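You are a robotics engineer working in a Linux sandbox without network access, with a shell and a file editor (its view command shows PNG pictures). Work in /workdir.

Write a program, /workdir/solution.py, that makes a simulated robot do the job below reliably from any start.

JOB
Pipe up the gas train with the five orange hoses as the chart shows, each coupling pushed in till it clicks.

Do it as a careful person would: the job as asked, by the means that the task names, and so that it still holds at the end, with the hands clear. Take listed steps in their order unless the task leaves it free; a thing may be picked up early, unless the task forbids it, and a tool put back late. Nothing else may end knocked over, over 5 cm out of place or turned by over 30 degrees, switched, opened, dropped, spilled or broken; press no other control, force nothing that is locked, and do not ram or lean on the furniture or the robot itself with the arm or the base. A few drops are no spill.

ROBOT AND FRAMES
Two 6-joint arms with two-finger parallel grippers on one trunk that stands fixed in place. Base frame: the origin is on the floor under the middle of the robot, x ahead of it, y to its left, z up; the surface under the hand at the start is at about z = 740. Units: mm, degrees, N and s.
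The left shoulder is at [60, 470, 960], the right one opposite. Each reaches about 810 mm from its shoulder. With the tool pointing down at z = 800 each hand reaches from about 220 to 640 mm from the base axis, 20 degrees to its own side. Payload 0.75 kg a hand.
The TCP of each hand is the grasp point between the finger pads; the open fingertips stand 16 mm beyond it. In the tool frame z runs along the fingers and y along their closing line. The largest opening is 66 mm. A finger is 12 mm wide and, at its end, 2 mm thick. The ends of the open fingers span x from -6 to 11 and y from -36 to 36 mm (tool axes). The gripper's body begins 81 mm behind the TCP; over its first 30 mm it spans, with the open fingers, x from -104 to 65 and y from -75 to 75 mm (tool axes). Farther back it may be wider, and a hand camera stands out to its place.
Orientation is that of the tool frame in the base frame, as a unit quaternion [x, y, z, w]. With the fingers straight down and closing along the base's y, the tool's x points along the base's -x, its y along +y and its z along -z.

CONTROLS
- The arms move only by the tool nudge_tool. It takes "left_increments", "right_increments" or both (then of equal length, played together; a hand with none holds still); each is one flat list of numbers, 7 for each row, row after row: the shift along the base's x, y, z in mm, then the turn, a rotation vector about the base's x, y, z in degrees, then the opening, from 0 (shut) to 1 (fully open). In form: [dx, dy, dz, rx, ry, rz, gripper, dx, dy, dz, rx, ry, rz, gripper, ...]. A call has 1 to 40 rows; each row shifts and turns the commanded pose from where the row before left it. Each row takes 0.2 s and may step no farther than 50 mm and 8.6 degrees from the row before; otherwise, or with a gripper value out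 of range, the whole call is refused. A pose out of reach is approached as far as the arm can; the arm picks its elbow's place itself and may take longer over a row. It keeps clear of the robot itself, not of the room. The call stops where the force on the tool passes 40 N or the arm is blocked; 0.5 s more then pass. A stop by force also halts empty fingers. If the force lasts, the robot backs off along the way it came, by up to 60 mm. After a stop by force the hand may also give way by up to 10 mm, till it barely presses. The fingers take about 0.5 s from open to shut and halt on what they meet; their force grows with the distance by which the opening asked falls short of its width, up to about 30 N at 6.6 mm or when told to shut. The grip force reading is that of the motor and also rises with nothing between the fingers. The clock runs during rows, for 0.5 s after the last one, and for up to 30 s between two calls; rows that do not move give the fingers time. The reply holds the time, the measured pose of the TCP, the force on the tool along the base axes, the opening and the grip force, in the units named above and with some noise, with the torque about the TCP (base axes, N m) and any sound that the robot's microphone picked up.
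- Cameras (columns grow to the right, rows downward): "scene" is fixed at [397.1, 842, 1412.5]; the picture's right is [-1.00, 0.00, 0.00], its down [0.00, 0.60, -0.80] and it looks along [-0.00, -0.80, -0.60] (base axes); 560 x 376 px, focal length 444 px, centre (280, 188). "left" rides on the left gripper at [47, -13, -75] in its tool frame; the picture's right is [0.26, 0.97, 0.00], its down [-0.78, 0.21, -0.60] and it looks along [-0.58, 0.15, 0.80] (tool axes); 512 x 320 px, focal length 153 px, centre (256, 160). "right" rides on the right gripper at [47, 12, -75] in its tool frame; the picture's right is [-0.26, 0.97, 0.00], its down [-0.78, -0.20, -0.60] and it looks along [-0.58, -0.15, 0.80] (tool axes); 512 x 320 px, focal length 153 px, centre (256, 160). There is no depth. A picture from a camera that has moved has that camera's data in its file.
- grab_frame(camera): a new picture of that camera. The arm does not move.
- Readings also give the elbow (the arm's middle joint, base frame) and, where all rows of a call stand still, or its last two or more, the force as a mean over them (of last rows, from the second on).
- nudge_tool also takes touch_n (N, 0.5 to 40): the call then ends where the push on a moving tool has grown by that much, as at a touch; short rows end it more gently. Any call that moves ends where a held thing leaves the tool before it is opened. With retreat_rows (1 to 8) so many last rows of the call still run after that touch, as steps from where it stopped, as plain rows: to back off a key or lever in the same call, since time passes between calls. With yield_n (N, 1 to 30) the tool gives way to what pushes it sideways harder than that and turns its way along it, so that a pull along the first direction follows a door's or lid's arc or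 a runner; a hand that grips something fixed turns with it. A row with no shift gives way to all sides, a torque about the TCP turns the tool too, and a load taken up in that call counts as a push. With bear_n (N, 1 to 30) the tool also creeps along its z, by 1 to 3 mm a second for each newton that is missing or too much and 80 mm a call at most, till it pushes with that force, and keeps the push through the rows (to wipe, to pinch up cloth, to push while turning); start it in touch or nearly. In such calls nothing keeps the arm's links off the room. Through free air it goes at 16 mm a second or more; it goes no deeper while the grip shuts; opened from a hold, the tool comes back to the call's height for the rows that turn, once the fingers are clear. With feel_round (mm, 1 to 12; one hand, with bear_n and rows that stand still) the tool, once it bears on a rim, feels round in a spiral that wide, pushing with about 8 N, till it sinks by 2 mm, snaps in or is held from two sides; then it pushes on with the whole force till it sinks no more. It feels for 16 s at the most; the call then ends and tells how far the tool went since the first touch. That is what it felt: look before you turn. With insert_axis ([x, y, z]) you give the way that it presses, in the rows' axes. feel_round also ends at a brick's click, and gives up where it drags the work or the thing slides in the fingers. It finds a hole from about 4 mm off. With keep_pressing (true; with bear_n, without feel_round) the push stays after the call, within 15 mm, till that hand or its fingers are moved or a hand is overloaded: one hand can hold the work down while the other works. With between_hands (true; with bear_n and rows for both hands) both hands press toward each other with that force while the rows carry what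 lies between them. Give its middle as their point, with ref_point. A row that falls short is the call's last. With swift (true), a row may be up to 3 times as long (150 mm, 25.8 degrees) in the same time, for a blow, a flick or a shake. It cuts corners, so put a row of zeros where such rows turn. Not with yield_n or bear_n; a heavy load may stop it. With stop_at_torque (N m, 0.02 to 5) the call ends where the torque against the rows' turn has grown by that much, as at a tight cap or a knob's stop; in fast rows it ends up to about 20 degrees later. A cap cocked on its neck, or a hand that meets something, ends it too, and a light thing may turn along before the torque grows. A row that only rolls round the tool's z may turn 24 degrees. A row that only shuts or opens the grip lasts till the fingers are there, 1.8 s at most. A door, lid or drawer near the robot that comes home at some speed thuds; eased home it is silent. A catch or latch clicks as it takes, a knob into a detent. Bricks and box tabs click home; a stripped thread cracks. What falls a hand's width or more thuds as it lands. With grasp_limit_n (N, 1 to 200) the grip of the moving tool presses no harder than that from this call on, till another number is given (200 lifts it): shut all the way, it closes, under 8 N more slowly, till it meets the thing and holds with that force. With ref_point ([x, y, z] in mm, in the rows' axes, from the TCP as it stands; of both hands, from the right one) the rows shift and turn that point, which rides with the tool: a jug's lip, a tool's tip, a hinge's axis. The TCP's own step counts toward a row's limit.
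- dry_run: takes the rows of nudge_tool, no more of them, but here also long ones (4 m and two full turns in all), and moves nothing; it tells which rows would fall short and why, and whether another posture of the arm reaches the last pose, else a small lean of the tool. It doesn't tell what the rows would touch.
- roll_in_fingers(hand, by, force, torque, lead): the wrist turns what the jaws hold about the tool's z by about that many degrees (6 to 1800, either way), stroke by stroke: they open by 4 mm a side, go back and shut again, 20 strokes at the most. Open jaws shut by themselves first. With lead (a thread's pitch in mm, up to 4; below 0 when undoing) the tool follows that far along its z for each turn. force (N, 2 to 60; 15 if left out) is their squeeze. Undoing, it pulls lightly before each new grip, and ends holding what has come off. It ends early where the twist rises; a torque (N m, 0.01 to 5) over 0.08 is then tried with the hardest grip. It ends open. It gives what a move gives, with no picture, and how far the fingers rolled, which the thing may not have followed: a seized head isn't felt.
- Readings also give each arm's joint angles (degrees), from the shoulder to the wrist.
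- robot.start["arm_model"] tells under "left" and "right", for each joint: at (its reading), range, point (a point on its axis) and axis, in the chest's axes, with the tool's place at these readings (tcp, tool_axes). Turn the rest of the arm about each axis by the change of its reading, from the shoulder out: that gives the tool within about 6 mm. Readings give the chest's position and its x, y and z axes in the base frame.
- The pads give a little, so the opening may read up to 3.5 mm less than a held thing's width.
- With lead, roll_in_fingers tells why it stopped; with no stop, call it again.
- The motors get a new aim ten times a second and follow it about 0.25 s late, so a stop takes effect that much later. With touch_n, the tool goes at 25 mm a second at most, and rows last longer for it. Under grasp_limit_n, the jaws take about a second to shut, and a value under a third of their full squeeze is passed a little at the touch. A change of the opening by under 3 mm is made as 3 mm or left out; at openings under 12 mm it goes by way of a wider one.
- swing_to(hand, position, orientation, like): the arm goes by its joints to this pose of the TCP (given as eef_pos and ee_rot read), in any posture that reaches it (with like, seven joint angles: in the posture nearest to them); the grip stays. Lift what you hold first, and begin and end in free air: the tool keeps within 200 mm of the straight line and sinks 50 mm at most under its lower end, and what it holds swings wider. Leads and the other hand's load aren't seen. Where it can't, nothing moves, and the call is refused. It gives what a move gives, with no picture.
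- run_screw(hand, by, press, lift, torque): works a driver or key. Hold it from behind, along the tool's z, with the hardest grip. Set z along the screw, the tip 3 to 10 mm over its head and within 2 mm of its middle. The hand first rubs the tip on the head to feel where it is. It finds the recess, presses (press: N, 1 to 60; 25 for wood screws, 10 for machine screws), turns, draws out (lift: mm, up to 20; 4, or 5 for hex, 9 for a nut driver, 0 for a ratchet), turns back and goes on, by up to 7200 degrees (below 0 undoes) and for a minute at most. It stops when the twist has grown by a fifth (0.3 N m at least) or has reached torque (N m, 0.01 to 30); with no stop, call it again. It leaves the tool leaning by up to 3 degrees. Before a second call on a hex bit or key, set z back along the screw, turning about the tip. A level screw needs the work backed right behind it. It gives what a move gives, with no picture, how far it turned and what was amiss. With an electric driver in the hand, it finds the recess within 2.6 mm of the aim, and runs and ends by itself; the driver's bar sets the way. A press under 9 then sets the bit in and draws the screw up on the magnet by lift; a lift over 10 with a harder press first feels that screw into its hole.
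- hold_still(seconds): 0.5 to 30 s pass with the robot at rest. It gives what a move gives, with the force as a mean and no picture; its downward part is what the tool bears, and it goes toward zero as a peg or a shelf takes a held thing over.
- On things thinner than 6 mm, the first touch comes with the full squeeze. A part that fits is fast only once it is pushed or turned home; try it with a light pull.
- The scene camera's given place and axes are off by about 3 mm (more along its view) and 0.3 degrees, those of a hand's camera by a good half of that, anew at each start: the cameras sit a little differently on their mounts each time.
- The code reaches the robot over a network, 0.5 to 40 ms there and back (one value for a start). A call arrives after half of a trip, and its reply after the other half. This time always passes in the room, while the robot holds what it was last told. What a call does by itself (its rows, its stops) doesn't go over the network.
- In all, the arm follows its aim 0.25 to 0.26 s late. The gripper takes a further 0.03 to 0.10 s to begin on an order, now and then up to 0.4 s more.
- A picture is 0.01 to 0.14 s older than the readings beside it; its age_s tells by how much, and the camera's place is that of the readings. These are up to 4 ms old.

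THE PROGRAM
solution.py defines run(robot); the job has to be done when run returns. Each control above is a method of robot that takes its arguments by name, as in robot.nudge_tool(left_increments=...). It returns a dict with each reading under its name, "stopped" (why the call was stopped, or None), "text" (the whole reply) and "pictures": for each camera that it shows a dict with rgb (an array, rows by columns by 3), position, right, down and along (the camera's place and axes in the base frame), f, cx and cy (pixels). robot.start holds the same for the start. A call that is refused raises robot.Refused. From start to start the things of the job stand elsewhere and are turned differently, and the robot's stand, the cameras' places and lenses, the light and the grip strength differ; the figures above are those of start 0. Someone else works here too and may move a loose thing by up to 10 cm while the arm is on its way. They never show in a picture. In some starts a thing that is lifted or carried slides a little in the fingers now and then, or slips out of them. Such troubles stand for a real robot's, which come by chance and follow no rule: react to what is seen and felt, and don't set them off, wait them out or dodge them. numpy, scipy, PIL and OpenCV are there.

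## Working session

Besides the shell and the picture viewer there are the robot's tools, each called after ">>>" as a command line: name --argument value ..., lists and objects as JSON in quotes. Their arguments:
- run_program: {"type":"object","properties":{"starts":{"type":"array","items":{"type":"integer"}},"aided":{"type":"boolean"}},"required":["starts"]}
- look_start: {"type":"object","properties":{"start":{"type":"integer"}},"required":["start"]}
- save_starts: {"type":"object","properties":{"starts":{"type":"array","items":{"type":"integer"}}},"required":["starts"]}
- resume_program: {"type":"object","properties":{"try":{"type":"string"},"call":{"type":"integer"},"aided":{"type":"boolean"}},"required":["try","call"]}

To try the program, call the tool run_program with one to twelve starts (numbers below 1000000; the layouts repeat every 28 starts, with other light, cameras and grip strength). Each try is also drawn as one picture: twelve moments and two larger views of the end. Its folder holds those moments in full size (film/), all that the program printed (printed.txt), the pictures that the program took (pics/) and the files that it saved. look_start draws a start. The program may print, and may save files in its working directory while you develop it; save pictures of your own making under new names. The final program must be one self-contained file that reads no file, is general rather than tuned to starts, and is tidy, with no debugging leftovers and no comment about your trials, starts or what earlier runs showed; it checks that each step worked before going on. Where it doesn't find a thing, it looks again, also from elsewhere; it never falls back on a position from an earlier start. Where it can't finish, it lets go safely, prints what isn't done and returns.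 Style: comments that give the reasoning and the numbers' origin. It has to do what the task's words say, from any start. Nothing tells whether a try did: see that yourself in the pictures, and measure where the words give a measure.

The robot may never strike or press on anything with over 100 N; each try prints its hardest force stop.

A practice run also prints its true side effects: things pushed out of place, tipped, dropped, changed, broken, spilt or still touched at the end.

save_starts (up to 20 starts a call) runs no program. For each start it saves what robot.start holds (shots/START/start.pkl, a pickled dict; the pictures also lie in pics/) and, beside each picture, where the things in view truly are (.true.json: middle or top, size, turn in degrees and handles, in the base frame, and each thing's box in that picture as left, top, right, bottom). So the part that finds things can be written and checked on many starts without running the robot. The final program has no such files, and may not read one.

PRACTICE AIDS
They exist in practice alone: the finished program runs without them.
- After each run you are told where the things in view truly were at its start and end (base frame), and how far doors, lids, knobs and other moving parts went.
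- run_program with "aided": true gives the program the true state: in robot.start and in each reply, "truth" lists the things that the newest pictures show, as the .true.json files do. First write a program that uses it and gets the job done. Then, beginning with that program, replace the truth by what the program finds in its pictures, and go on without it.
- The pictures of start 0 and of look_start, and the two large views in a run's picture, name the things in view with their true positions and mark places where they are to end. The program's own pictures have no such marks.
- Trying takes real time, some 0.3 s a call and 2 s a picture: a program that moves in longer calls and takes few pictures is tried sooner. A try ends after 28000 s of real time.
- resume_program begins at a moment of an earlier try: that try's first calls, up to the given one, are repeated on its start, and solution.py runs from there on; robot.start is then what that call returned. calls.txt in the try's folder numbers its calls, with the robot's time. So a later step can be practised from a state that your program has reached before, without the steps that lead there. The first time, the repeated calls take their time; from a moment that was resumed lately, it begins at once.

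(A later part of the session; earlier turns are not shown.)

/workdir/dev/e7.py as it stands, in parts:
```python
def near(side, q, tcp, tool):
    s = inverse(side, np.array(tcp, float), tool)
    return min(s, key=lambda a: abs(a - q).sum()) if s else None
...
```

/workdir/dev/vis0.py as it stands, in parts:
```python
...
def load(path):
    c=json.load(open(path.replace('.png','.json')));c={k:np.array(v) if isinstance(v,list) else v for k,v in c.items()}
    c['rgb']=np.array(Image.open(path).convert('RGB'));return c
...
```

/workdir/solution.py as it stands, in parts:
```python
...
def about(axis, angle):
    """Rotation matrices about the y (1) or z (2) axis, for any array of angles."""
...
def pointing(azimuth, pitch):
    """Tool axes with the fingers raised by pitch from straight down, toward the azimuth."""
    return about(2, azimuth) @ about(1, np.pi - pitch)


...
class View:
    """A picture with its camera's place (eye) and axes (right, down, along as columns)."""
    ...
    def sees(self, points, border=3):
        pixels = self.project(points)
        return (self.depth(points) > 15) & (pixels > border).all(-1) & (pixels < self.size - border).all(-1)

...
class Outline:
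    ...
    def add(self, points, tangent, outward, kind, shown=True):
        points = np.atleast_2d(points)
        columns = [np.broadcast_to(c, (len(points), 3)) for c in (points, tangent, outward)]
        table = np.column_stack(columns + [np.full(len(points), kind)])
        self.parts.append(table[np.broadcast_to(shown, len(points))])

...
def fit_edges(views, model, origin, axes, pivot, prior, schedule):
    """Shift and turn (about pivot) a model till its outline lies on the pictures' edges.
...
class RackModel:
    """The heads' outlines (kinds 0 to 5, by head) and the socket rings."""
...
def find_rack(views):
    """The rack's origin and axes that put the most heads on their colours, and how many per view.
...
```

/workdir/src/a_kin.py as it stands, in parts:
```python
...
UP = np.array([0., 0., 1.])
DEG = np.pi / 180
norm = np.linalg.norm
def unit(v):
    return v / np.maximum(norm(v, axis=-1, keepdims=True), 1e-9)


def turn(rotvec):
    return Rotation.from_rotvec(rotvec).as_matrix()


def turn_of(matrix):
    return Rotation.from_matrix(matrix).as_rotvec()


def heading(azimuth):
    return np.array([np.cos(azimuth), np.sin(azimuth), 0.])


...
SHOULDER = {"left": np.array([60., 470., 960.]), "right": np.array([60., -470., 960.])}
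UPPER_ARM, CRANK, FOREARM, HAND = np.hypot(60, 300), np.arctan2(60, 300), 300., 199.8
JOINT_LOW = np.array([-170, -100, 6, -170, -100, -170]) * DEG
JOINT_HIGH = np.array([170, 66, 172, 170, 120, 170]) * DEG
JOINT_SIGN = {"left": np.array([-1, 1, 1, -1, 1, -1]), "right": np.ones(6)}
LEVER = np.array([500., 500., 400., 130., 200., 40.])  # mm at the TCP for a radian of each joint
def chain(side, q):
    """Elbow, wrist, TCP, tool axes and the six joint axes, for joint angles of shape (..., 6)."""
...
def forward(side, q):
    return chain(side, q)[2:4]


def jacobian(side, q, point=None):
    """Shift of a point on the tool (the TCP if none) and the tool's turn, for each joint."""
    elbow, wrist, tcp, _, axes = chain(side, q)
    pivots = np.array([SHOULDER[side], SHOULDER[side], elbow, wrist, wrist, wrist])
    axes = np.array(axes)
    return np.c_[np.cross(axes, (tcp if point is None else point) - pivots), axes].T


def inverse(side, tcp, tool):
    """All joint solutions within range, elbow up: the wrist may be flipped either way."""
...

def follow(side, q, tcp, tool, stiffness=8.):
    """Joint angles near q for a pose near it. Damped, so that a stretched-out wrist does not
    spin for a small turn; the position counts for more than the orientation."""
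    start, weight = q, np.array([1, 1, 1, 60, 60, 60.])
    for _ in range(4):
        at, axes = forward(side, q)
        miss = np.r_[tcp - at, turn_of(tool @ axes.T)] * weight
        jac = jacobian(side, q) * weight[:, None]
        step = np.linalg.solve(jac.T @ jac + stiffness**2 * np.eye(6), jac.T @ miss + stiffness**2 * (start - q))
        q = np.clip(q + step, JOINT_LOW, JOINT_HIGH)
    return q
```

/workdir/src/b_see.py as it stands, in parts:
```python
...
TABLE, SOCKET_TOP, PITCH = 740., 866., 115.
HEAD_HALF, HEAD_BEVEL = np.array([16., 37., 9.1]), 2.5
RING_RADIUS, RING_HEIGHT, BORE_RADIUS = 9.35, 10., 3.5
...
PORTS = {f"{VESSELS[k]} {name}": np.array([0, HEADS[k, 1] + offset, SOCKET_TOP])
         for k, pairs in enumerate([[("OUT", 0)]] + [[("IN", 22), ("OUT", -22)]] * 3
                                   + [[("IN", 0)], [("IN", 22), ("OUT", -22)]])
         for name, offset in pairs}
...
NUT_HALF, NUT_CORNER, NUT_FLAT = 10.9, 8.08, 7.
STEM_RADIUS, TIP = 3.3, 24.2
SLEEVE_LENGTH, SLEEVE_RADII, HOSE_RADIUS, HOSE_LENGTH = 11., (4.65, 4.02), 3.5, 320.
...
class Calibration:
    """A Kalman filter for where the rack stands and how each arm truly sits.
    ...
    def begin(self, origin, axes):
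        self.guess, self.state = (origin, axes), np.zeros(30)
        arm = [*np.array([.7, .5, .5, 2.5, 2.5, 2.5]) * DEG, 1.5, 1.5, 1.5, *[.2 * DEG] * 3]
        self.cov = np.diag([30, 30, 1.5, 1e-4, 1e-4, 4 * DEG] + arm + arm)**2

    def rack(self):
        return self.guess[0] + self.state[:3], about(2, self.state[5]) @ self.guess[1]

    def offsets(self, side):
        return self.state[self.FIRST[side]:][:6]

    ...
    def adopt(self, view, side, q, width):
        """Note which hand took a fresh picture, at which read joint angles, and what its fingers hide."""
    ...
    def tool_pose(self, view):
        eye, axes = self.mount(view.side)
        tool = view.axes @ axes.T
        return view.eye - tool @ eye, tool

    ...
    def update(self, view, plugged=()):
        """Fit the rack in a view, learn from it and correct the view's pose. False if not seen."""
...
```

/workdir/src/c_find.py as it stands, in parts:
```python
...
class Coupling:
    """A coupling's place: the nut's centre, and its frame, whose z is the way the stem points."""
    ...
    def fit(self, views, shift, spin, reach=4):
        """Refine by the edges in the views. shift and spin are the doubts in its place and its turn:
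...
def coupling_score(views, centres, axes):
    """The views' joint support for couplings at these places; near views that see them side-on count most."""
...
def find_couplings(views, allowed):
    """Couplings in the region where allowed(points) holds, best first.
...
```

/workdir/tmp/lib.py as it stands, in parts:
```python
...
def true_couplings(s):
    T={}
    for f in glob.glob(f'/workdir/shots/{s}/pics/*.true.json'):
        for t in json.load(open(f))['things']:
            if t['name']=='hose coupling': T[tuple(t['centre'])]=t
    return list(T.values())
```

```bash
cd /workdir && python - <<'E'
s=open('src/a_kin.py').read()
a=s.index('def follow')
s=s[:a]+'''def follow(side, q, goal, tool, stiffness=8., point=np.zeros(3)):
    """Joint angles near q that bring a point of the tool to the goal, with these tool axes.
    Damped, so that a straight wrist does not spin for a small turn; the position counts most."""
    start, weight = q, np.array([1, 1, 1, 60, 60, 60.])
    for _ in range(4):
        tcp, axes = forward(side, q)
        miss = np.r_[goal - tcp - axes @ point, turn_of(tool @ axes.T)] * weight
        jac = jacobian(side, q, tcp + axes @ point) * weight[:, None]
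        step = np.linalg.solve(jac.T @ jac + stiffness**2 * np.eye(6), jac.T @ miss + stiffness**2 * (start - q))
        q = np.clip(q + step, JOINT_LOW, JOINT_HIGH)
    return q


def line(side, q, goal, tool=None, point=np.zeros(3)):
    """A joint path from q on which a point of the tool goes straight to the goal."""
    tcp, axes = forward(side, q)
    start, spin = tcp + axes @ point, np.zeros(3) if tool is None else turn_of(tool @ axes.T)
    count, path = int(max(norm(goal - start) / 15, norm(spin) / (5 * DEG))) + 1, [q]
    for share in np.arange(1, count + 1) / count:
        path.append(follow(side, path[-1], start + share * (goal - start), turn(share * spin) @ axes, point=point))
    return np.array(path[1:])
'''
open('src/a_kin.py','w').write(s)
E
cat > src/d_arm.py <<'E'


# ---------------------------------------------------------------- arm control

# The joints' servo stiffness in N m per radian, from pressing on a fixed thing.
STIFFNESS = np.array([100., 150., 160., 25., 60., 10.])
# How far an aim has to lead a joint: against the load (per N m), and against friction, which
# has a fixed part and one that grows with the load. Fitted to the readings of free moves.
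SAG = np.array([0, .145, .15, 1., .5, 0]) * DEG
FRICTION = np.array([.2, .05, 0, .17, .15, .25]) * DEG
LOAD_FRICTION = np.array([0, .09, .11, 0, 0, 0]) * DEG
OPENING = 66.


def loads(side, q):
    """The torque of the arm's weight on each joint in N m, taking the links as four point masses."""
    elbow, wrist, _, tool, axes = chain(side, q)
    pivots = np.array([SHOULDER[side], SHOULDER[side], elbow, wrist, wrist, wrist])
    masses = [(.8, (SHOULDER[side] + elbow) / 2, 2), (.7, (elbow + wrist) / 2, 3), (.3, wrist, 4),
              (.75, wrist + tool[:, 2] * 80, 6)]
    return sum(9.8e-3 * kg * (np.cross(UP, at - pivots) * axes).sum(1) * (np.arange(6) < joints)
               for kg, at, joints in masses)


class Arm:
    """One arm, steered in joint space. q is in true angles; read and aim are in the motors' angles."""

    def __init__(self, robot, side, calibration):
        self.robot, self.side, self.calibration, self.grip = robot, side, calibration, 1.
        self.learnt = {1: np.zeros(6), -1: np.zeros(6)}  # further lead needed, by the way a joint moves
        self.heard = ""
        self.take(robot.start)
        self.aim = self.read.copy()

    @property
    def q(self):
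        return self.read + self.calibration.offsets(self.side)

    def pose(self):
        return forward(self.side, self.q)

    def at(self, point):
        """Where a point given in tool axes is."""
        tcp, tool = self.pose()
        return tcp + tool @ point

    def take(self, reply):
        """Keep a reply's readings. The pose is read more finely than the joint angles."""
        side, self.stopped = self.side, reply.get("stopped")
        q = np.array(reply[side + "_joint angles"])[[0, 1, 3, 4, 5, 6]] * DEG * JOINT_SIGN[side]
        tool = Rotation.from_quat(reply[side + "_ee_rot"]).as_matrix()
        self.read = follow(side, q, np.array(reply[side + "_eef_pos"]), tool, 30.)
        self.width = reply[side + "_grip_width"]
        self.force = np.array(reply.get(side + "_mean force", reply[side + "_ft_force"]))
        self.heard += " ".join(row for row in reply.get("text", "").splitlines() if row.startswith("heard"))

    def swing(self, q):
        """Go to q by the robot's own joint move. This also makes the commanded pose known exactly."""
        aim = q - self.calibration.offsets(self.side)
        tcp, tool = forward(self.side, aim)
        like = np.insert(aim * JOINT_SIGN[self.side] / DEG, 2, 0)
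        self.take(self.robot.swing_to(hand=self.side, position=tcp.tolist(), like=like.tolist(),
                                      orientation=Rotation.from_matrix(tool).as_quat().tolist()))
        self.aim = self.read.copy() if self.stopped else aim

    def send(self, aims, grip=None, rest=1, pace=35., **options):
        """Play joint aims as rows of at most pace mm, then rest. False if the call was stopped."""
        self.grip = self.grip if grip is None else grip
        corners = np.array([self.aim, *aims])
        dense = np.vstack([corners[:1]] + [np.linspace(a, b, 3 + int(abs(b - a).max() / DEG))[1:]
                                           for a, b in zip(corners, corners[1:])])
        tcp, tool = forward(self.side, dense)
        effort = np.max([norm(np.diff(tcp, axis=0), axis=1) / pace, abs(np.diff(dense, axis=0)).max(1) / (9 * DEG),
                         norm(turn_of(tool[1:] @ tool[:-1].transpose(0, 2, 1)), axis=1) / (7 * DEG)], 0)
        effort = np.r_[0, np.cumsum(effort + 1e-6)]
        marks = np.r_[np.linspace(0, effort[-1], int(effort[-1]) + 2), [effort[-1]] * rest]
        steps = np.stack([np.interp(marks, effort, joint) for joint in dense.T], 1)
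        tcp, tool = forward(self.side, steps)
        rows = np.c_[np.diff(tcp, axis=0), turn_of(tool[1:] @ tool[:-1].transpose(0, 2, 1)) / DEG,
                     np.full(len(steps) - 1, self.grip)]
        for first in range(0, len(rows), 40):
            part = rows[first:first + 40]
            reply = self.robot.nudge_tool(**{self.side + "_increments": part.ravel().tolist()}, **options)
            self.take(reply)
            self.aim = steps[first + len(part)]
            if self.stopped or "now the measured" in reply["text"]:
                print("STOP", self.side, self.stopped, reply["text"][:300]) #D
                self.aim = self.read.copy()  # the robot has set its commanded pose to the measured one
                return False
        return True

    def fingers(self, grip):
        """Open or shut, and give the fingers time."""
        return self.send([self.aim], grip, rest=3)

    def lead(self, read, way):
        torque = loads(self.side, read)
        return (-SAG * torque + way * (FRICTION + LOAD_FRICTION * abs(torque))
                + np.where(way > 0, self.learnt[1], self.learnt[-1]))

    def go(self, path, learn=True, **options):
        """Follow a joint path, leading each joint by its lag, and learn the lags from the result."""
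        kept, way, last, turned = self.aim - self.read, np.zeros(6), self.read, self.read
        aims = []
        for q in path - self.calibration.offsets(self.side):
            now = np.where(abs(q - last) * LEVER > .15, np.sign(q - last), 0)
            turned = np.where((now != 0) & (now != way), last, turned)
            way, last = np.where(now != 0, now, way), np.where(now != 0, q, last)
            aims.append(last + np.where(way != 0, self.lead(last, way), kept))
        if not self.send(aims, **options):
            return False
        moved = (self.read - turned) * way * LEVER > .25
        for s, learnt in self.learnt.items() if learn else ():
            learnt += (way == s) * np.where(moved, .6 * (last - self.read), s * .1 * DEG)
            np.clip(learnt, -.8 * DEG, .8 * DEG, out=learnt)
        return True

    def move(self, goal, tool=None, point=np.zeros(3), within=None, **options):
        """Take a point of the tool straight to the goal; with within, correct till it is that near."""
        tool = self.pose()[1] if tool is None else tool
        for _ in range(5 if within else 1):
            if not self.go(line(self.side, self.q, goal, tool, point), **options):
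                return False
            if within and norm(self.at(point) - goal) < within:
                break
        return True

    def press(self, force, point, **options):
        """Aim so that the soft joints push a point of the tool with this force and no torque."""
        torque = jacobian(self.side, self.q, self.at(point))[:3].T @ force / 1000
        way = np.clip(torque / STIFFNESS / (.1 * DEG), -1, 1)
        return self.send([self.read + torque / STIFFNESS + self.lead(self.read, way)], **options)
E
cat > src/e_plan.py <<'E'


# ---------------------------------------------------------------- keeping clear

# The hand as spheres in tool axes (x, y, z, radius): one finger with y counted from its pad, and
# the body: rail, the blocks on either side of it, and the wrist.
FINGER_SPHERES = np.array([[-3, 2.5, 13, 3], [6.5, 2.5, 13, 3], [-1, 4, 1, 5], [7, 4, 1, 5], [3, 8, -18, 11],
                           [2, 18, -50, 20]])
BODY_SPHERES = np.array([[0, 58, -96, 19], [0, -58, -96, 19], [0, 25, -96, 25], [0, -25, -96, 25], [48, 0, -92, 21],
                         [-82, 0, -102, 28], [-48, 0, -112, 22], [0, 0, -135, 36], [0, 0, -170, 34], [0, 0, -200, 34]])
PLATFORM_EDGE, PLATFORM_TOP = 185., 835.  # the stand that carries the arms
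VESSEL_RADIUS, PLATE_HALF, PLATE_TOP = 35., np.array([44., 350.]), 747.
CHART_GAP = 90.  # nothing goes farther behind the rack than this: the chart stands there


def arm_spheres(side, q, width, held=None):
    """Centres (..., n, 3) and radii of spheres that cover forearm and hand, and a held coupling."""
    elbow, wrist, tcp, tool, _ = chain(side, q)
    finger = FINGER_SPHERES + [0, width / 2, 0, 0]
    hand = [finger, finger * [1, -1, 1, 1], BODY_SPHERES]
    if held is not None:
        hand.append(np.array([[*held.centre, 9], [*held.centre + held.axis * (TIP - 4), 4]]))
    hand = np.vstack(hand)
    centres = tcp[..., None, :] + hand[:, :3] @ np.swapaxes(tool, -1, -2)
    forearm = wrist[..., None, :] + np.array([[.2], [.4], [.6]]) * (elbow - wrist)[..., None, :]
    return np.concatenate([centres, forearm], -2), np.r_[hand[:, 3], [30] * 3]


def beyond(*excess):
    """The distance from a box or cylinder, given how far a point is past each of its faces."""
    excess = np.array(np.broadcast_arrays(*excess))
    return norm(np.maximum(excess, 0), axis=0) + np.minimum(excess.max(0), 0)


class Room:
    """What the arms have to keep clear of."""

    def __init__(self, calibration):
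        self.calibration, self.plugged = calibration, set()
        self.hose = np.zeros((0, 3))  # points along a hose that hangs from the rack
        self.random = np.random.default_rng(0)

    def local(self, points):
        origin, axes = self.calibration.rack()
        return (points - origin) @ axes

    def port(self, name):
        origin, axes = self.calibration.rack()
        return origin + axes @ PORTS[name]

    def distance(self, points):
        """From the stand and the rack."""
        x, y, z = np.moveaxis(self.local(points), -1, 0)
        across = y - (2.5 - np.clip(np.round(2.5 - y / PITCH), 0, 5)) * PITCH
        gaps = [beyond(points[..., 0] - PLATFORM_EDGE, z - PLATFORM_TOP), CHART_GAP - x,
                beyond(np.hypot(points[..., 0] - 60, abs(points[..., 1]) - 470) - 75, z - 1000),
                beyond(abs(x) - PLATE_HALF[0], abs(y) - PLATE_HALF[1], z - PLATE_TOP),
                beyond(np.hypot(x, across) - VESSEL_RADIUS, z - 825),
                beyond(abs(x) - HEAD_HALF[0], abs(across) - HEAD_HALF[1], z - SOCKET_TOP + RING_HEIGHT)]
        for name in self.plugged:
            gaps.append(beyond(np.hypot(x, y - PORTS[name][1]) - NUT_CORNER, z - SOCKET_TOP - 40))
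        return np.min(gaps, 0)

    def clearance(self, side, q, width, held=None, travelling=False):
        """The least gap for joint angles (..., 6). The fingertips may touch the table, and a held
        coupling's own hose is no obstacle, except when travelling, which also shuns the space of
        the finished hoses above the rack and the other arm's side."""
        centres, radii = arm_spheres(side, q, width, held)
        gaps = np.minimum(self.distance(centres), centres[..., 2] - TABLE + np.where(radii < 6, 0 if travelling else 8, 0))
        if len(self.hose):
            hose = norm(centres[..., None, :] - self.hose, axis=-1).min(-1) - HOSE_RADIUS
            gaps = np.minimum(gaps, hose + np.where(radii < 12, 0 if travelling else 100, 0))
        if travelling:
            x, y, z = np.moveaxis(self.local(centres), -1, 0)
            gaps = np.min([gaps, beyond(-x - 22, abs(y) - 340, z - 1030), beyond(520 - abs(y), z - 830),
                           centres[..., 1] * np.sign(SHOULDER[side][1]) + 290], 0)
        return (gaps - radii).min(-1)

    def route(self, side, start, goal, width, held=None, extra=None):
        """The shortest clear joint path, straight or bent through one or two places; None if none.
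        Near its ends it need be no clearer than they are. extra(paths) may add to their cost."""
        share = np.linspace(0, 1, 24)[:, None]
        bends = np.array([4 * share * (1 - share), np.sin(2 * np.pi * share) / 2, np.sin(np.pi * share)**.5])
        ends = self.clearance(side, np.array([start, goal]), width, held, True) - 1
        need = np.minimum(14, np.minimum(ends[0] + 70 * share, ends[1] + 70 * (1 - share))[:, 0])
        best, best_cost = np.zeros((3, 6)), np.inf
        for spread in (0, 10, 20, 20, 10, 5, 30, 15, 8, 4):
            count = 60 if spread else 1
            shapes = best + self.random.normal(0, spread * DEG, (count, 3, 6)) * [.7, .7, .7, 1, 1, .5] * .6
            paths = np.clip(start + share * (goal - start) + np.einsum("kso,nkj->nsj", bends, shapes), JOINT_LOW, JOINT_HIGH)
            paths[:, [0, -1]] = start, goal
            short = np.maximum(need - self.clearance(side, paths, width, held, True), 0).sum(1)
            penalty = 30 * short + (extra(paths) if extra else 0)
            cost = path_length(side, paths) + penalty
            k = cost.argmin()
            if cost[k] < best_cost:
                best, best_cost, path, clear, flawless = shapes[k], cost[k], paths[k], short[k] < 8, penalty[k] < 1
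            if flawless and spread in (0, 5):
                break
        return path[1:] if clear else None


def path_length(side, paths):
    """The TCP's way in mm, with 100 mm added for each radian that the tool turns."""
    tcp, tool = forward(side, paths)
    turned = norm(np.diff(tool, axis=-3), axis=(-1, -2)) / np.sqrt(2)
    return (norm(np.diff(tcp, axis=-2), axis=-1) + 100 * turned).sum(-1)


# ---------------------------------------------------------------- choosing grasps

NUT_WIDTHS = 11.5, 17.5  # openings at which the fingers hold a nut: 14 mm over flats, 16 over corners
AJAR, LOOSE = .5, .36  # openings to take a coupling and to let it go beside its neighbour
BACK_OFF = 45.  # how far the hand stops short of a grasp, to look


def in_hand(slant, lying=True):
    """A held coupling in tool axes. It slants from the fingers toward the camera, which so sees it
    side-on and the socket past it. The fingertip's corner stays 5 mm short of the nut's face, or it
    would land on the socket's ring. A lying nut can be taken only as deep as the table allows."""
    axis, normal = np.array([np.sin(slant), 0, np.cos(slant)]), np.array([-np.cos(slant), 0, np.sin(slant)])
    depth = NUT_FLAT - 1.5 if lying else NUT_FLAT
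    centre = np.array([9.5, 0, 16]) - 5.5 * axis - (depth - 15.5 * np.cos(slant) * lying) * normal
    return Coupling(centre, axis, np.array([0, 1., 0]))


def holding(held, centre, axis, closing):
    """The TCP and tool axes that put a held coupling at centre along axis, the fingers closing
    as nearly as can be along closing."""
    closing = unit(closing - axis * (closing @ axis))
    pads = unit(np.array([0, 1., 0]) - held.axis * held.axis[1])
    tool = np.c_[np.cross(closing, axis), closing, axis] @ np.array([np.cross(pads, held.axis), pads, held.axis])
    return centre - tool @ held.centre, tool


def posture_cost(side, q):
    """Small for a posture with room to correct in: off the joint limits and not stretched out."""
    margin = np.minimum(q - JOINT_LOW, JOINT_HIGH - q).min()
    return 2 * max(1 - margin / (15 * DEG), 0) + 2 * max(1 - (q[2] - CRANK) / (45 * DEG), 0)


def grasps(room, side, coupling, slants=(60, 72, 48, 82)):
    """(cost, joint angles, coupling in hand) for each way that this arm can take the coupling."""
    if coupling.lying:
        level = unit(np.cross(coupling.axis, UP))
        ways = [(turn(coupling.axis * roll * DEG) @ level, abs(roll) / 8) for roll in (0, 12, -12)]
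    else:
        ways = [(turn(coupling.axis * roll * DEG) @ coupling.frame[:, 0], 0) for roll in range(0, 360, 15)]
    options = []
    for slant in slants:
        held = in_hand(slant * DEG, coupling.lying)
        for closing, cost in ways:
            tcp, tool = holding(held, coupling.centre, coupling.axis, closing)
            for q in inverse(side, tcp, tool):
                back = [b for b in inverse(side, tcp - tool[:, 2] * BACK_OFF, tool) if abs(b - q).max() < 50 * DEG]
                if back:
                    options.append((cost + abs(slant - 62) / 15 + posture_cost(side, q), q, back[0], held))
    if not options:
        return []
    gaps = room.clearance(side, np.array([option[1:3] for option in options]), AJAR * OPENING).min(1)
    return [(cost + max(6 - gap, 0) / 3, q, held) for (cost, q, _, held), gap in zip(options, gaps) if gap > 1]


def seats(room, side, held, port):
    """(cost, joint angles, azimuth) for each way that this arm can hold the coupling over the port."""
    options, top = [], room.port(port)
    for azimuth in np.arange(-70, 71, 10) * DEG:
        tcp, tool = holding(held, top + UP * NUT_HALF, -UP, heading(azimuth + 90 * DEG))
        for q in inverse(side, tcp, tool):
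            above = [a for a in inverse(side, tcp + UP * 25, tool) if abs(a - q).max() < 40 * DEG]
            if above:
                cost = posture_cost(side, q) + max(1 - abs(q[4]) / (15 * DEG), 0) + (azimuth / (50 * DEG))**2 / 2
                options.append((cost, q, above[0], azimuth))
    if not options:
        return []
    gaps = room.clearance(side, np.array([option[1] for option in options]), LOOSE * OPENING)
    return [(cost + max(7 - gap, 0) / 3, q, azimuth) for (cost, _, q, azimuth), gap in zip(options, gaps) if gap > 1.5]
E
cat > tmp/pl.py <<'E'
exec(open('/workdir/tmp/lib.py').read())
for sl in (48,60,72,82): print(sl,in_hand(sl*DEG).centre,in_hand(sl*DEG,False).centre)
st=pickle.load(open('/workdir/shots/0/start.pkl','rb'));C=Calibration(st);C.begin(np.array([556,60,0.]),np.eye(3));room=Room(C)
t=time.time()
for t_ in true_couplings(0):
    c=Coupling(np.array(t_['centre']),heading((t_['yaw']+90)*DEG))
    print(c.centre,[(s,len(g),'%.1f'%min([x[0] for x in g],default=99)) for s in SHOULDER for g in [grasps(room,s,c)]])
print(time.time()-t)
for p in PORTS:
    print(p,[(s,sorted(set(round(x[2]/DEG) for x in g))) for s in SHOULDER for g in [seats(room,s,in_hand(60*DEG),p)]])
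print(time.time()-t)
c=Coupling(np.array([412,197,747.]),heading(80*DEG));g=min(grasps(room,'left',c),key=lambda x:x[0]);print(g[1]/DEG,forward('left',g[1]))
for e in seats(room,'left',g[2],'WASHER IN'):
  if round(e[2]/DEG)==-40:
    t=time.time();p=room.route('left',g[1],e[1],14,g[2]);print(e[1]/DEG,time.time()-t,p is not None and path_length('left',p))
E
python tmp/pl.py
```

```text
48 [ 2.15  0.   15.94] [10.1   0.    7.12]
60 [ 3.61  0.   15.2 ] [8.24 0.   7.19]
72 [ 4.49  0.   13.62] [6.43 0.   7.64]
82 [ 4.52  0.   11.92] [5.03 0.   8.3 ]
[273. 341. 747.] [('left', 13, '0.1'), ('right', 0, '99.0')]
[295. -21. 747.] [('left', 22, '0.1'), ('right', 7, '1.4')]
[412. 197. 747.] [('left', 20, '0.1'), ('right', 0, '99.0')]
[ 343. -160.  747.] [('left', 4, '3.9'), ('right', 12, '0.1')]
[487. 301. 747.] [('left', 2, '3.9'), ('right', 0, '99.0')]
[464. -58. 747.] [('left', 2, '3.2'), ('right', 2, '5.2')]
[444.  81. 747.] [('left', 5, '2.6'), ('right', 8, '2.2')]
[ 427. -282.  747.] [('left', 0, '99.0'), ('right', 19, '0.1')]
[440. 369. 747.] [('left', 15, '0.1'), ('right', 0, '99.0')]
[493.  10. 748.] [('left', 0, '99.0'), ('right', 0, '99.0')]
0.04387068748474121
NITROGEN OUT [('left', [-70, -60, -50, -40, -30, -20, -10, 0, 10, 20, 30, 40, 50, 60, 70]), ('right', [])]
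WASHER IN [('left', [-70, -60, -50, -40, -30, -20, -10, 0, 10, 20, 30, 40, 50, 60, 70]), ('right', [])]
WASHER OUT [('left', [-70, -60, -50, -40, -30, -20, -10, 0, 10, 20, 30, 40, 50, 60]), ('right', [])]
TRAP IN [('left', [-70, -60, -50, -40, -30, -20, -10, 0, 10, 20, 30, 40]), ('right', [])]
TRAP OUT [('left', [-70, -60, -50, -40, -30, -20, -10, 0, 10, 20, 30]), ('right', [30, 40, 50, 60, 70])]
DRYER IN [('left', [-70, -60, -50, -40, -30, -20, -10, 0, 10]), ('right', [0, 10, 20, 30, 40, 50, 60, 70])]
DRYER OUT [('left', [-70, -60, -50, -40, -30, -20, -10, 0]), ('right', [-10, 0, 10, 20, 30, 50, 60, 70])]
BUBBLER IN [('left', [-70, -60, -50, -40, -30]), ('right', [-40, -30, -20, -10, 0, 10, 20, 30, 40, 50, 60, 70])]
FLASK IN [('left', []), ('right', [-60, -50, -40, -30, -20, -10, 0, 10, 20, 30, 40, 50, 60, 70])]
FLASK OUT [('left', []), ('right', [-70, -60, -50, -40, -30, -20, -10, 0, 10, 20, 30, 40, 50, 60, 70])]
0.09044694900512695
[-48.93  49.15  77.59  23.8   74.56  40.29] (array([410.14, 186.44, 758.36]), array([[ 0.15,  0.98,  0.09],
       [ 0.85, -0.17,  0.49],
       [ 0.5 , -0.  , -0.87]]))
[ -15.29   19.1   115.69 -118.84   24.41  134.12] 0.03435039520263672 474.2255577700441
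[-15.29  19.1  115.69  61.16 -24.41 -45.88] 0.03277230262756348 429.7804130103595
```

```bash
cd /workdir && python - <<'E'
s=open('src/e_plan.py').read()
s=s.replace("for roll in (0, 12, -12)]","for roll in (0, 10, -10, 20, -20, 30, -30)]")
s=s.replace("np.where(radii < 6, 0 if travelling else 8, 0))","np.where(radii < 6, 0 if travelling else 14, 0))")
open('src/e_plan.py','w').write(s)
s=open('src/c_find.py').read()
s+='''

def refind(coupling, view, radius):
    """The coupling as a near view shows it, within radius of where it was thought to be, or None.
    One view says little about distance, so that stays near the old estimate, or the table's."""
    normal = UP if coupling.lying else unit(coupling.centre - view.eye)
    side = unit(np.cross(normal, coupling.axis))
    ticks = np.arange(-radius, radius + .1, 2.)
    u, v, angle = [g.reshape(-1, 1) for g in np.meshgrid(ticks, ticks, np.arange(-30, 31, 10) * DEG)]
    centres, axes = coupling.centre + u * side + v * np.cross(side, normal), turn(angle * normal) @ coupling.axis
    scores = coupling_score([view], centres, axes) * np.exp(-(u**2 + v**2) / (2 * radius)**2 - angle**2 / 2)[:, 0]
    tries = []
    for roll in (0, 30 * DEG):
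        c = Coupling(centres[scores.argmax()], axes[scores.argmax()], turn(coupling.axis * roll) @ normal)
        c.score = c.fit([view], (3, 1.5 if coupling.lying else 4, 3), np.array([4 if coupling.lying else 7, 8, 10]) * DEG, 6)
        tries.append(c)
    best = max(tries, key=lambda c: c.score)
    print("   refind %.2f %.2f" % (scores.max(), best.score), best.centre - coupling.centre, best.axis, coupling.axis) #D
    return best if scores.max() > .1 and best.score > .33 else None
'''
open('src/c_find.py','w').write(s)
E
cat > src/f_job.py <<'E'


# ---------------------------------------------------------------- the job

PAIRS = [("NITROGEN OUT", "TRAP IN"), ("TRAP OUT", "WASHER IN"), ("WASHER OUT", "DRYER IN"),
         ("DRYER OUT", "FLASK IN"), ("FLASK OUT", "BUBBLER IN")]


class Trouble(Exception):
    """A step did not work; the job looks again and goes on from what it sees."""


def tip_of(coupling):
    return coupling.centre + coupling.axis * TIP


def wrapped(angle):
    return (angle + np.pi) % (2 * np.pi) - np.pi


def azimuth_of(v):
    return np.arctan2(v[1], v[0])


class Job:
    def __init__(self, robot):
        self.robot, self.calibration = robot, Calibration(robot.start)
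        self.room = Room(self.calibration)
        self.arms = {side: Arm(robot, side, self.calibration) for side in SHOULDER}
        self.outward = {side: np.sign(SHOULDER[side][1]) for side in SHOULDER}

    # ------------------------------------------------------------ moving and looking

    def look(self, arm):
        view = View(self.robot.grab_frame(camera=arm.side)["pictures"][arm.side])
        self.calibration.adopt(view, arm.side, arm.read, arm.width)
        view.pinned = self.calibration.update(view, self.room.plugged)
        note("view", eye=view.eye, axes=view.axes, pinned=view.pinned, clear=view.clear > .5, rack=self.calibration.rack(), q=arm.q) #D
        return view

    def travel(self, arm, goal, held=None, extra=None, **options):
        path = self.room.route(arm.side, arm.q, goal, max(arm.width, options.get("grip", 0) * OPENING), held, extra)
        if path is None:
            raise Trouble("no clear way")
        if not arm.go(path, **options):
            raise Trouble("stopped on the way")

    def station(self, arm, tcp, azimuth, pitch):
        """Take the empty hand to a place to look from. False if the arm cannot be there."""
        options = [q for q in inverse(arm.side, np.array(tcp, float), pointing(azimuth * DEG, pitch * DEG))
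                   if self.room.clearance(arm.side, q, OPENING, travelling=True) > 8]
        if options:
            self.travel(arm, min(options, key=lambda q: abs(q - arm.q).sum() + abs(q[3])), grip=1., pace=45.)
        return bool(options)

    def park(self, arm):
        s = self.outward[arm.side]
        if norm(arm.pose()[0] - [310, s * 400, 1070]) > 30:
            self.station(arm, [310, s * 400, 1070], -s * 30, 20)

    def use(self, side):
        """Get the other arm out of the way of this one."""
        for arm in self.arms.values():
            if arm.side != side:
                self.park(arm)
        return self.arms[side]

    def calibrate(self):
        """Find the rack, then look at it from varied postures till both arms know where they are."""
        views = []
        for side, arm in sorted(self.arms.items(), key=lambda item: -self.outward[item[0]] * item[1].pose()[0][1]):
            s = self.outward[side]
            options = inverse(side, np.array([320, s * 230, 1080]), pointing(-s * 15 * DEG, 22 * DEG))
            arm.swing(min(options, key=lambda q: abs(q - arm.q).sum()))
            views.append(View(self.robot.grab_frame(camera=side)["pictures"][side]))
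            self.calibration.adopt(views[-1], side, arm.read, arm.width)
        origin, axes, score = find_rack(views)
        self.calibration.begin(origin, axes)
        for view in views:
            self.calibration.update(view)
        for side, s in self.outward.items():
            arm = self.use(side)
            x, y = self.calibration.rack()[0][:2]
            for place, azimuth, pitch in (([x - 150, y + s * 290, 980], -40, 30), ([x - 90, s * 170, 935], 10, 55),
                                          ([x - 170, s * 110, 1010], 15, 22), ([330, s * 170, 1050], 0, 0)):
                if self.station(arm, place, s * azimuth, pitch):
                    views.append(self.look(arm))
        for view in views:
            self.calibration.place(view)
        print("rack", self.calibration.rack()[0], score, [v.fit for v in views]) #D
        return views

    def scene(self):
        """The fixed camera's view, lined up with the rack."""
        view = View(self.robot.grab_frame(camera="scene")["pictures"]["scene"])
        origin, axes = self.calibration.rack()
        x = fit_edges([view], RackModel(self.room.plugged), origin, axes, view.eye, np.diag([6] * 3 + [.3 * DEG] * 3)**2,
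                      [(9, 4), (6, 2.5), (4, 1.5), (3, .8)])[0]
        view.eye, view.axes = view.eye - x[:3], turn(-x[3:]) @ view.axes
        note("view", eye=view.eye, axes=view.axes, pinned=True, clear=view.clear > .5, rack=self.calibration.rack()) #D
        return view

    def survey(self, side):
        """Views of the table from above."""
        views = []
        for side in [side] + [other for other in self.arms if other != side]:
            arm, s = self.use(side), self.outward[side]
            for place, pitch in (([330, s * 170, 1050], 0), ([370, s * 200, 1040], 18)):
                if self.station(arm, place, 0, pitch):
                    views.append(self.look(arm))
        return views

    def on_bench(self, points):
        x, y, z = np.moveaxis(self.room.local(points), -1, 0)
        seated = (abs(x) < 15) & (z > SOCKET_TOP - 10)
        return (points[..., 0] > PLATFORM_EDGE) & (x < CHART_GAP) & (abs(y) < 620) & (z < 960) & ~seated

    # ------------------------------------------------------------ one coupling

    def pick(self, arm, coupling, q, held):
        """Take the coupling, planned as q and held, looking again on the way. Returns it in tool axes."""
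        tool = forward(arm.side, q)[1]
        self.travel(arm, line(arm.side, q, forward(arm.side, q)[0] - tool[:, 2] * BACK_OFF)[-1], grip=AJAR, rest=2)
        for back, radius in ((12, 24), (0, 8), (0, 6)):
            view = self.look(arm)
            self.calibration.place(view)
            coupling = refind(coupling, view, radius)
            if coupling is None:
                raise Trouble("the coupling is not where it was")
            self.truth("pick", coupling) #D
            tcp, tool = holding(held, coupling.centre, coupling.axis, tool[:, 1])
            if norm(arm.at(held.centre) - coupling.centre) < 2:
                break
            if not arm.move(coupling.centre - tool[:, 2] * back, tool, held.centre, within=1.5 if not back else None, pace=20.):
                raise Trouble("stopped while reaching")
        arm.fingers(0.)
        print("   closed", arm.width) #D
        if not NUT_WIDTHS[0] < arm.width < NUT_WIDTHS[1]:
            raise Trouble("missed the nut")
        return held

    def see_held(self, arm, held, view, doubt=1.):
        """The coupling in tool axes as the view shows it. The pads fix it sideways."""
        if not NUT_WIDTHS[0] < arm.width < NUT_WIDTHS[1]:
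            raise Trouble("the coupling slipped out")
        tcp, tool = self.calibration.tool_pose(view)
        tries = []
        for slide in (0, -5, 5):
            c = Coupling(tcp + tool @ (held.centre + held.axis * slide), tool @ held.axis, tool[:, 1])
            c.score = c.fit([view], np.array([2, 1.5, 3]) * doubt, np.array([2, 5, 4]) * DEG * doubt, 6)
            tries.append(c)
        seen = max(tries, key=lambda c: c.score)
        self.truth("held", seen) #D
        found = Coupling((seen.centre - tcp) @ tool, seen.axis @ tool, np.array([0, 1., 0]))
        print("   held %.2f" % seen.score, found.centre, "slant %.1f side %.1f" % (np.arctan2(found.axis[0], found.axis[2]) / DEG, found.axis[1] / DEG)) #D
        note("held", centre=seen.centre, frame=seen.frame) #D
        if seen.score < .3:
            raise Trouble("the coupling is not seen in the hand")
        return found

    def carry(self, arm, held, port, trail=None, anchor=None):
        """Bring the held coupling upright over the port. trail is the azimuth in which the hose
        should hang, anchor the port that holds its other end."""
        side, (tcp, tool) = arm.side, arm.pose()
        rack = self.calibration.rack()
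        arm.move(tcp + UP * (70 if anchor is None else 40) - rack[1][:, 0] * np.clip(self.room.local(tcp)[0] + 130, 0, 40), pace=25.)
        held = self.see_held(arm, held, self.look(arm))
        options = seats(self.room, side, held, port)
        if not options:
            raise Trouble("cannot reach the port with this grip")
        cost = lambda option: option[0] + self.turning_cost(side, arm.q, option[1], option[2], trail)
        _, q, azimuth = min(options, key=cost)
        top, tool = self.room.port(port), forward(side, q)[1]
        before = line(side, q, top + UP * 32 - rack[1][:, 0] * 65, point=tip_of(held))[-1]
        print("   seat az %.0f" % (azimuth / DEG), q / DEG, "from", arm.q / DEG) #D

        def slack(paths):
            tcp = forward(side, paths)[0]
            tight = 0 if anchor is None else np.maximum(norm(tcp - self.room.port(anchor) - UP * 35, axis=-1) - 270, 0)
            return 3 * (tight + np.maximum(tcp[..., 2] - 980, 0)).sum(-1)
        if trail is not None:
            # Leaning the coupling makes the hose fall over to that side.
            lean = turn(np.cross(UP, heading(trail)) * 30 * DEG)
            leaning = line(side, before, top + UP * 50 - rack[1][:, 0] * 100, lean @ tool, tip_of(held))[-1]
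            self.travel(arm, leaning, held, slack, pace=25., rest=3)
        self.travel(arm, before, held, slack, pace=25.)
        arm.move(top + UP * 9, tool, tip_of(held), pace=15.)
        return held

    def turning_cost(self, side, start, q, azimuth, trail):
        cost = abs(q - start)[3:].sum() / np.pi + path_length(side, np.linspace(start, q, 10)) / 400
        if trail is not None:
            cost += max(abs(wrapped(trail - azimuth)) - 90 * DEG, 0) / (15 * DEG)
        return cost

    def sight(self, arm, held, port, doubt=.6):
        """Look at coupling and socket together. Returns the coupling in tool axes, and where the
        arm's readings will put its tip when that is at the socket's mouth."""
        view = self.look(arm)
        held = self.see_held(arm, held, view, doubt)
        tcp, tool = self.calibration.tool_pose(view)
        miss = tcp + tool @ tip_of(held) - self.room.port(port)
        az = azimuth_of(tool[:, 2]); print("   sight", view.pinned, np.round(view.fit, 2), "miss fwd/side/up", miss @ about(2, az), "tilt", (tool @ held.axis @ about(2, az))[:2] / DEG, "fk-seen", arm.pose()[0] - tcp) #D
        return held, arm.at(tip_of(held)) - miss

    def insert(self, arm, held, port):
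        """Put the stem into the socket and push till it clicks."""
        arm.heard = ""
        held, mouth = self.sight(arm, held, port, 1.)
        forward_ = unit(arm.pose()[1][:, 2] * [1, 1, 0])
        for along in (0, 1.3, -1.3, 2.6, -2.6, 4, -4):
            for _ in range(2):
                tool = arm.pose()[1]
                tool = turn(np.cross(tool @ held.axis, -UP)) @ tool
                arm.move(mouth + forward_ * along + UP * 2.5, tool, tip_of(held), within=.6, pace=10.)
                held, mouth = self.sight(arm, held, port)
                if norm((arm.at(tip_of(held)) - mouth - forward_ * along)[:2]) < .9:
                    break
            arm.move(mouth + forward_ * along - UP * 3, tool, tip_of(held), pace=3., learn=False)
            print("   landed", (arm.at(tip_of(held)) - mouth) @ about(2, azimuth_of(forward_)), arm.force) #D
            arm.press(-UP * 3, tip_of(held), rest=2)
            depth = (mouth - arm.at(tip_of(held)))[2]
            print("   along", along, "pressed", (arm.at(tip_of(held)) - mouth) @ about(2, azimuth_of(forward_)), arm.force) #D
            if depth > 2.2:
                break
            self.sight(arm, held, port) #D
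        else:
            raise Trouble("the socket was not found")
        for force in (4, 4, 6, 6, 8, 10, 12, 14, 16, 18, 20, 22):
            arm.press(-UP * force, tip_of(held), rest=2)
            print("   push", force, (arm.at(tip_of(held)) - mouth) @ about(2, azimuth_of(forward_)), arm.force, arm.heard) #D
            if arm.heard:
                break
        arm.press(np.zeros(3), tip_of(held))
        self.sight(arm, held, port) #D
        if not arm.heard:
            raise Trouble("no click")
        self.room.plugged.add(port)

    def let_go(self, arm):
        tcp, tool = arm.pose()
        arm.fingers(LOOSE)
        arm.move(tcp - unit(tool[:, 2] * [1, 1, 0]) * 35 + UP * 8, pace=15.)
        arm.move(arm.pose()[0] - unit(tool[:, 2] * [1, 1, 0]) * 30 - self.calibration.rack()[1][:, 0] * 30 + UP * 15, pace=25.)
E
cat > dev/tap.py <<'E'


import pickle as _pk, time as _tm, traceback as _tb, builtins as _bi
np.set_printoptions(precision=1, suppress=True, linewidth=190, legacy='1.25')
LOG = []; _out = open('out.txt', 'w'); _tap = []
def print(*a): _bi.print('[%d]' % (_tap[0].n if _tap else 0), *a, file=_out, flush=True)
def note(tag, **kw): LOG.append(dict(note=tag, **kw))
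class Tap:
    def __init__(s, robot):
        s._r = robot; s.start = robot.start; s.Refused = robot.Refused; s.n = 0; s.truth = robot.start.get('truth'); _tap.append(s); s.time = 0
    def __getattr__(s, name):
        f = getattr(s._r, name)
        def call(**kw):
            t = _tm.time(); r = f(**kw); s.n += 1
            keep = {k: v for k, v in r.items() if k != 'pictures'}
            if r.get('pictures'):
                keep['pictures'] = {c: {**{k: v for k, v in p.items() if k != 'rgb'}, 'png': cv2.imencode('.png', p['rgb'])[1]} for c, p in r['pictures'].items()}
                s.truth = r.get('truth')
            s.time = r.get('time', s.time)
            LOG.append(dict(call=name, kw=kw, r=keep, n=s.n, real=_tm.time() - t)); s.last = r
            return r
        return call
def _truth(self, tag, c):
    T = [t for t in (_tap[0].truth or []) if t['name'] == 'hose coupling']
    if T:
        t = min(T, key=lambda t: norm(t['centre'] - c.centre))
        print('      true', tag, t['centre'], 'seen-true', c.centre - t['centre'], 'tilt true', t['tilt'], 'seen %.0f' % (np.arccos(abs(c.axis[2])) / DEG))
Job.truth = _truth
_run = run
def run(robot):
    t = _tm.time(); tap = Tap(robot)
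    try: _run(tap)
    except Exception: print(_tb.format_exc()); _bi.print(_tb.format_exc()[-300:])
    finally:
        _pk.dump(LOG, open('log.pkl', 'wb')); _bi.print('real %.0f s, in calls %.0f s, %d calls, sim %.0f' % (_tm.time() - t, sum(l.get('real', 0) for l in LOG), tap.n, tap.time))
E
cat > dev/e8.py <<'E'

def run(robot):
    job = Job(robot); room = job.room
    views = job.calibrate(); side = 'right'
    for pair in (PAIRS[4], PAIRS[0], PAIRS[2]):
        found = find_couplings(views, job.on_bench)
        print('found', [(c.centre.round(), round(c.score, 2)) for c in found])
        best = (99,)
        for c in found:
            if c.score < .45 or not c.lying: continue
            for s in job.arms:
                for cost, q, held in sorted(grasps(room, s, c), key=lambda o: o[0])[:4]:
                    port = pair[np.argmax([job.outward[s] * PORTS[p][1] for p in pair])]
                    trail = -job.outward[s] * 135 * DEG
                    for cost2, q2, az in seats(room, s, held, port):
                        total = cost + cost2 + job.turning_cost(s, q, q2, az, trail) + abs(wrapped(azimuth_of(-c.axis) - trail))
                        if total < best[0]: best = (total, s, c, q, held, port, trail)
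        if len(best) == 1: continue
        total, side, c, q, held, port, trail = best
        print('FIRST', side, c.centre, c.axis, port, total)
        arm = job.use(side)
        held = job.pick(arm, c, q, held)
        held = job.carry(arm, held, port, trail)
        job.insert(arm, held, port); job.let_go(arm)
        # second end
        top = room.port(port); s = job.outward[side]; note('hang', port=port, top=top)
        views = [job.look(arm)]
        mid = top + heading(trail) * 110
        for place, az, pitch in (([top[0] - 230, mid[1] + s * 150, 960], -s * 40, 40), ([top[0] - 240, mid[1], 1060], 0, 25), ([top[0] - 230, mid[1] - s * 100, 1000], s * 25, 35)):
            if job.station(arm, place, az, pitch): views.append(job.look(arm))
        views.append(job.scene()); note('hang end')
        T = [t for t in robot.truth if t['name'] == 'hose coupling' and t['tilt'] < 70 and t['centre'][2] < 868]
        print('HANG', top, [(t['centre'], t['tilt'], t['yaw']) for t in T])
        found = find_couplings(views, job.on_bench)
        print('found', [(c.centre.round(), c.axis, round(c.score, 2)) for c in found if not c.lying])
        t = min(T, key=lambda t: norm(t['centre'] - top))
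        out = unit((t['centre'] - top) * [1, 1, 0])
        c = Coupling(np.array(t['centre']), out * np.sin(t['tilt'] * DEG) - UP * np.cos(t['tilt'] * DEG))
        near = [f for f in found if norm(f.centre - c.centre) < 30]
        if near: c = near[0]
        u = np.linspace(0, 1, 20)[:, None]; B = [top + UP * 30, top + UP * 170, c.centre - c.axis * 200, c.centre - c.axis * 20]
        room.hose = (1 - u)**3 * B[0] + 3 * u * (1 - u)**2 * B[1] + 3 * u * u * (1 - u) * B[2] + u**3 * B[3]
        other = [p for p in pair if p != port][0]; best = (99,)
        for s in job.arms:
            for cost, q, held in grasps(room, s, c):
                for cost2, q2, az in seats(room, s, held, other):
                    total = cost + cost2 + job.turning_cost(s, q, q2, az, None)
                    if total < best[0]: best = (total, s, q, held)
        total, side, q, held = best
        print('SECOND', side, c.centre, c.axis, other, total, q / DEG)
        arm = job.use(side)
        held = job.pick(arm, c, q, held); room.hose = np.zeros((0, 3))
        held = job.carry(arm, held, other, None, port)
        job.insert(arm, held, other); job.let_go(arm)
        views = job.survey(side)
E
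cat > mk.sh <<'E'
#!/bin/bash
# usage: mk.sh [experiment]   -> dev build
cat src/*.py $1 dev/tap.py > solution.py; python -m py_compile solution.py && rm -rf __pycache__
E
chmod +x mk.sh; ./mk.sh dev/e8.py
```

```text
(no output)
```

>>> run_program --starts '[0,22]' --aided true

```text
start 0: the program ran to its end; ended at 336 s after 289 calls; force stops 0; side effects: none; picture: runs/014_start0/film.png
truly, at the start (base frame, mm): gas hose middle [286.0, 160.0, 744.0]; hose coupling middle [273.0, 341.0, 747.0], turned 3.0 degrees; hose coupling middle [295.0, -21.0, 747.0], turned -177.0 degrees; gas hose middle [381.0, 18.0, 744.0]; hose coupling middle [412.0, 197.0, 747.0], turned -10.0 degrees; hose coupling middle [343.0, -160.0, 747.0], turned 168.0 degrees; gas hose middle [490.0, 121.0, 744.0]; hose coupling middle [487.0, 301.0, 747.0], turned 5.0 degrees; hose coupling middle [464.0, -58.0, 747.0], turned 169.0 degrees; gas hose middle [433.0, -101.0, 744.0]; hose coupling middle [444.0, 81.0, 747.0], turned -5.0 degrees; hose coupling middle [427.0, -282.0, 747.0], turned 180.0 degrees; gas hose middle [465.0, 189.0, 745.0]; hose coupling middle [440.0, 369.0, 747.0], turned 6.0 degrees; hose coupling middle [493.0, 10.0, 748.0], turned -169.0 degrees; hose chart middle [755.0, 175.0, 913.0], turned -107.0 degrees
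truly, at the end (base frame, mm): gas hose middle [285.0, 160.0, 744.0]; hose coupling middle [273.0, 341.0, 747.0], turned 3.0 degrees; hose coupling middle [295.0, -21.0, 747.0], turned -176.0 degrees; gas hose middle [559.0, 242.0, 961.0]; hose coupling middle [555.0, 347.0, 877.0], turned 39.0 degrees; hose coupling middle [555.0, 140.0, 877.0], turned 76.0 degrees; gas hose middle [489.0, 121.0, 744.0]; hose coupling middle [487.0, 302.0, 747.0], turned 5.0 degrees; hose coupling middle [463.0, -58.0, 747.0], turned 168.0 degrees; gas hose middle [558.0, -179.0, 971.0]; hose coupling middle [555.0, -112.0, 877.0], turned 100.0 degrees; hose coupling middle [555.0, -250.0, 877.0], turned 131.0 degrees; gas hose middle [554.0, 115.0, 965.0]; hose coupling middle [555.0, 210.0, 877.0], turned 50.0 degrees; hose coupling middle [555.0, 25.0, 877.0], turned 55.0 degrees; sealing ring middle [335.0, 620.0, 746.0], turned -90.0 degrees
real 464 s, in calls 448 s, 289 calls, sim 336

start 22: the program ran to its end; ended at 255 s after 228 calls; force stops 0; side effects: none; picture: runs/014_start22/film.png
truly, at the start (base frame, mm): gas hose middle [246.0, 140.0, 744.0]; hose coupling middle [276.0, 319.0, 747.0], turned -10.0 degrees; hose coupling middle [214.0, -38.0, 747.0], turned 170.0 degrees; gas hose middle [243.0, -227.0, 744.0]; hose coupling middle [274.0, -48.0, 747.0], turned -10.0 degrees; hose coupling middle [210.0, -406.0, 747.0], turned 170.0 degrees; gas hose middle [307.0, -14.0, 744.0]; hose coupling middle [284.0, 166.0, 747.0], turned 6.0 degrees; hose coupling middle [326.0, -195.0, 747.0], turned -173.0 degrees; gas hose middle [396.0, -179.0, 744.0]; hose coupling middle [355.0, -2.0, 747.0], turned 13.0 degrees; hose coupling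 middle [434.0, -357.0, 747.0], turned -167.0 degrees; gas hose middle [395.0, 80.0, 744.0]; hose coupling middle [364.0, 259.0, 747.0], turned 9.0 degrees; hose coupling middle [423.0, -99.0, 747.0], turned -171.0 degrees
truly, at the end (base frame, mm): gas hose middle [435.0, 119.0, 896.0]; hose coupling middle [504.0, 198.0, 877.0], turned 50.0 degrees; hose coupling middle [369.0, 50.0, 763.0], turned 49.0 degrees; gas hose middle [243.0, -227.0, 744.0]; hose coupling middle [274.0, -48.0, 747.0], turned -10.0 degrees; hose coupling middle [210.0, -406.0, 747.0], turned 170.0 degrees; gas hose middle [510.0, -330.0, 971.0]; hose coupling middle [505.0, -263.0, 877.0], turned 92.0 degrees; hose coupling middle [505.0, -400.0, 877.0], turned 140.0 degrees; gas hose middle [396.0, -179.0, 744.0]; hose coupling middle [355.0, -2.0, 747.0], turned 13.0 degrees; hose coupling middle [434.0, -357.0, 747.0], turned -167.0 degrees; gas hose middle [395.0, 80.0, 744.0]; hose coupling middle [364.0, 259.0, 747.0], turned 9.0 degrees; hose coupling middle [423.0, -99.0, 747.0], turned -171.0 degrees; sealing ring middle [285.0, 470.0, 746.0], turned -90.0 degrees
in run
    try: _run(tap)
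         ~~~~^^^^^
  File "solution.py", line 1263, in run
    held = job.pick(arm, c, q, held); room.hose = np.zeros((0, 3))
  File "solution.py", line 1096, in pick
    raise Trouble("the coupling is not where it was")
<run_path>.Trouble: the coupling is not where it was

real 353 s, in calls 342 s, 228 calls, sim 255
```

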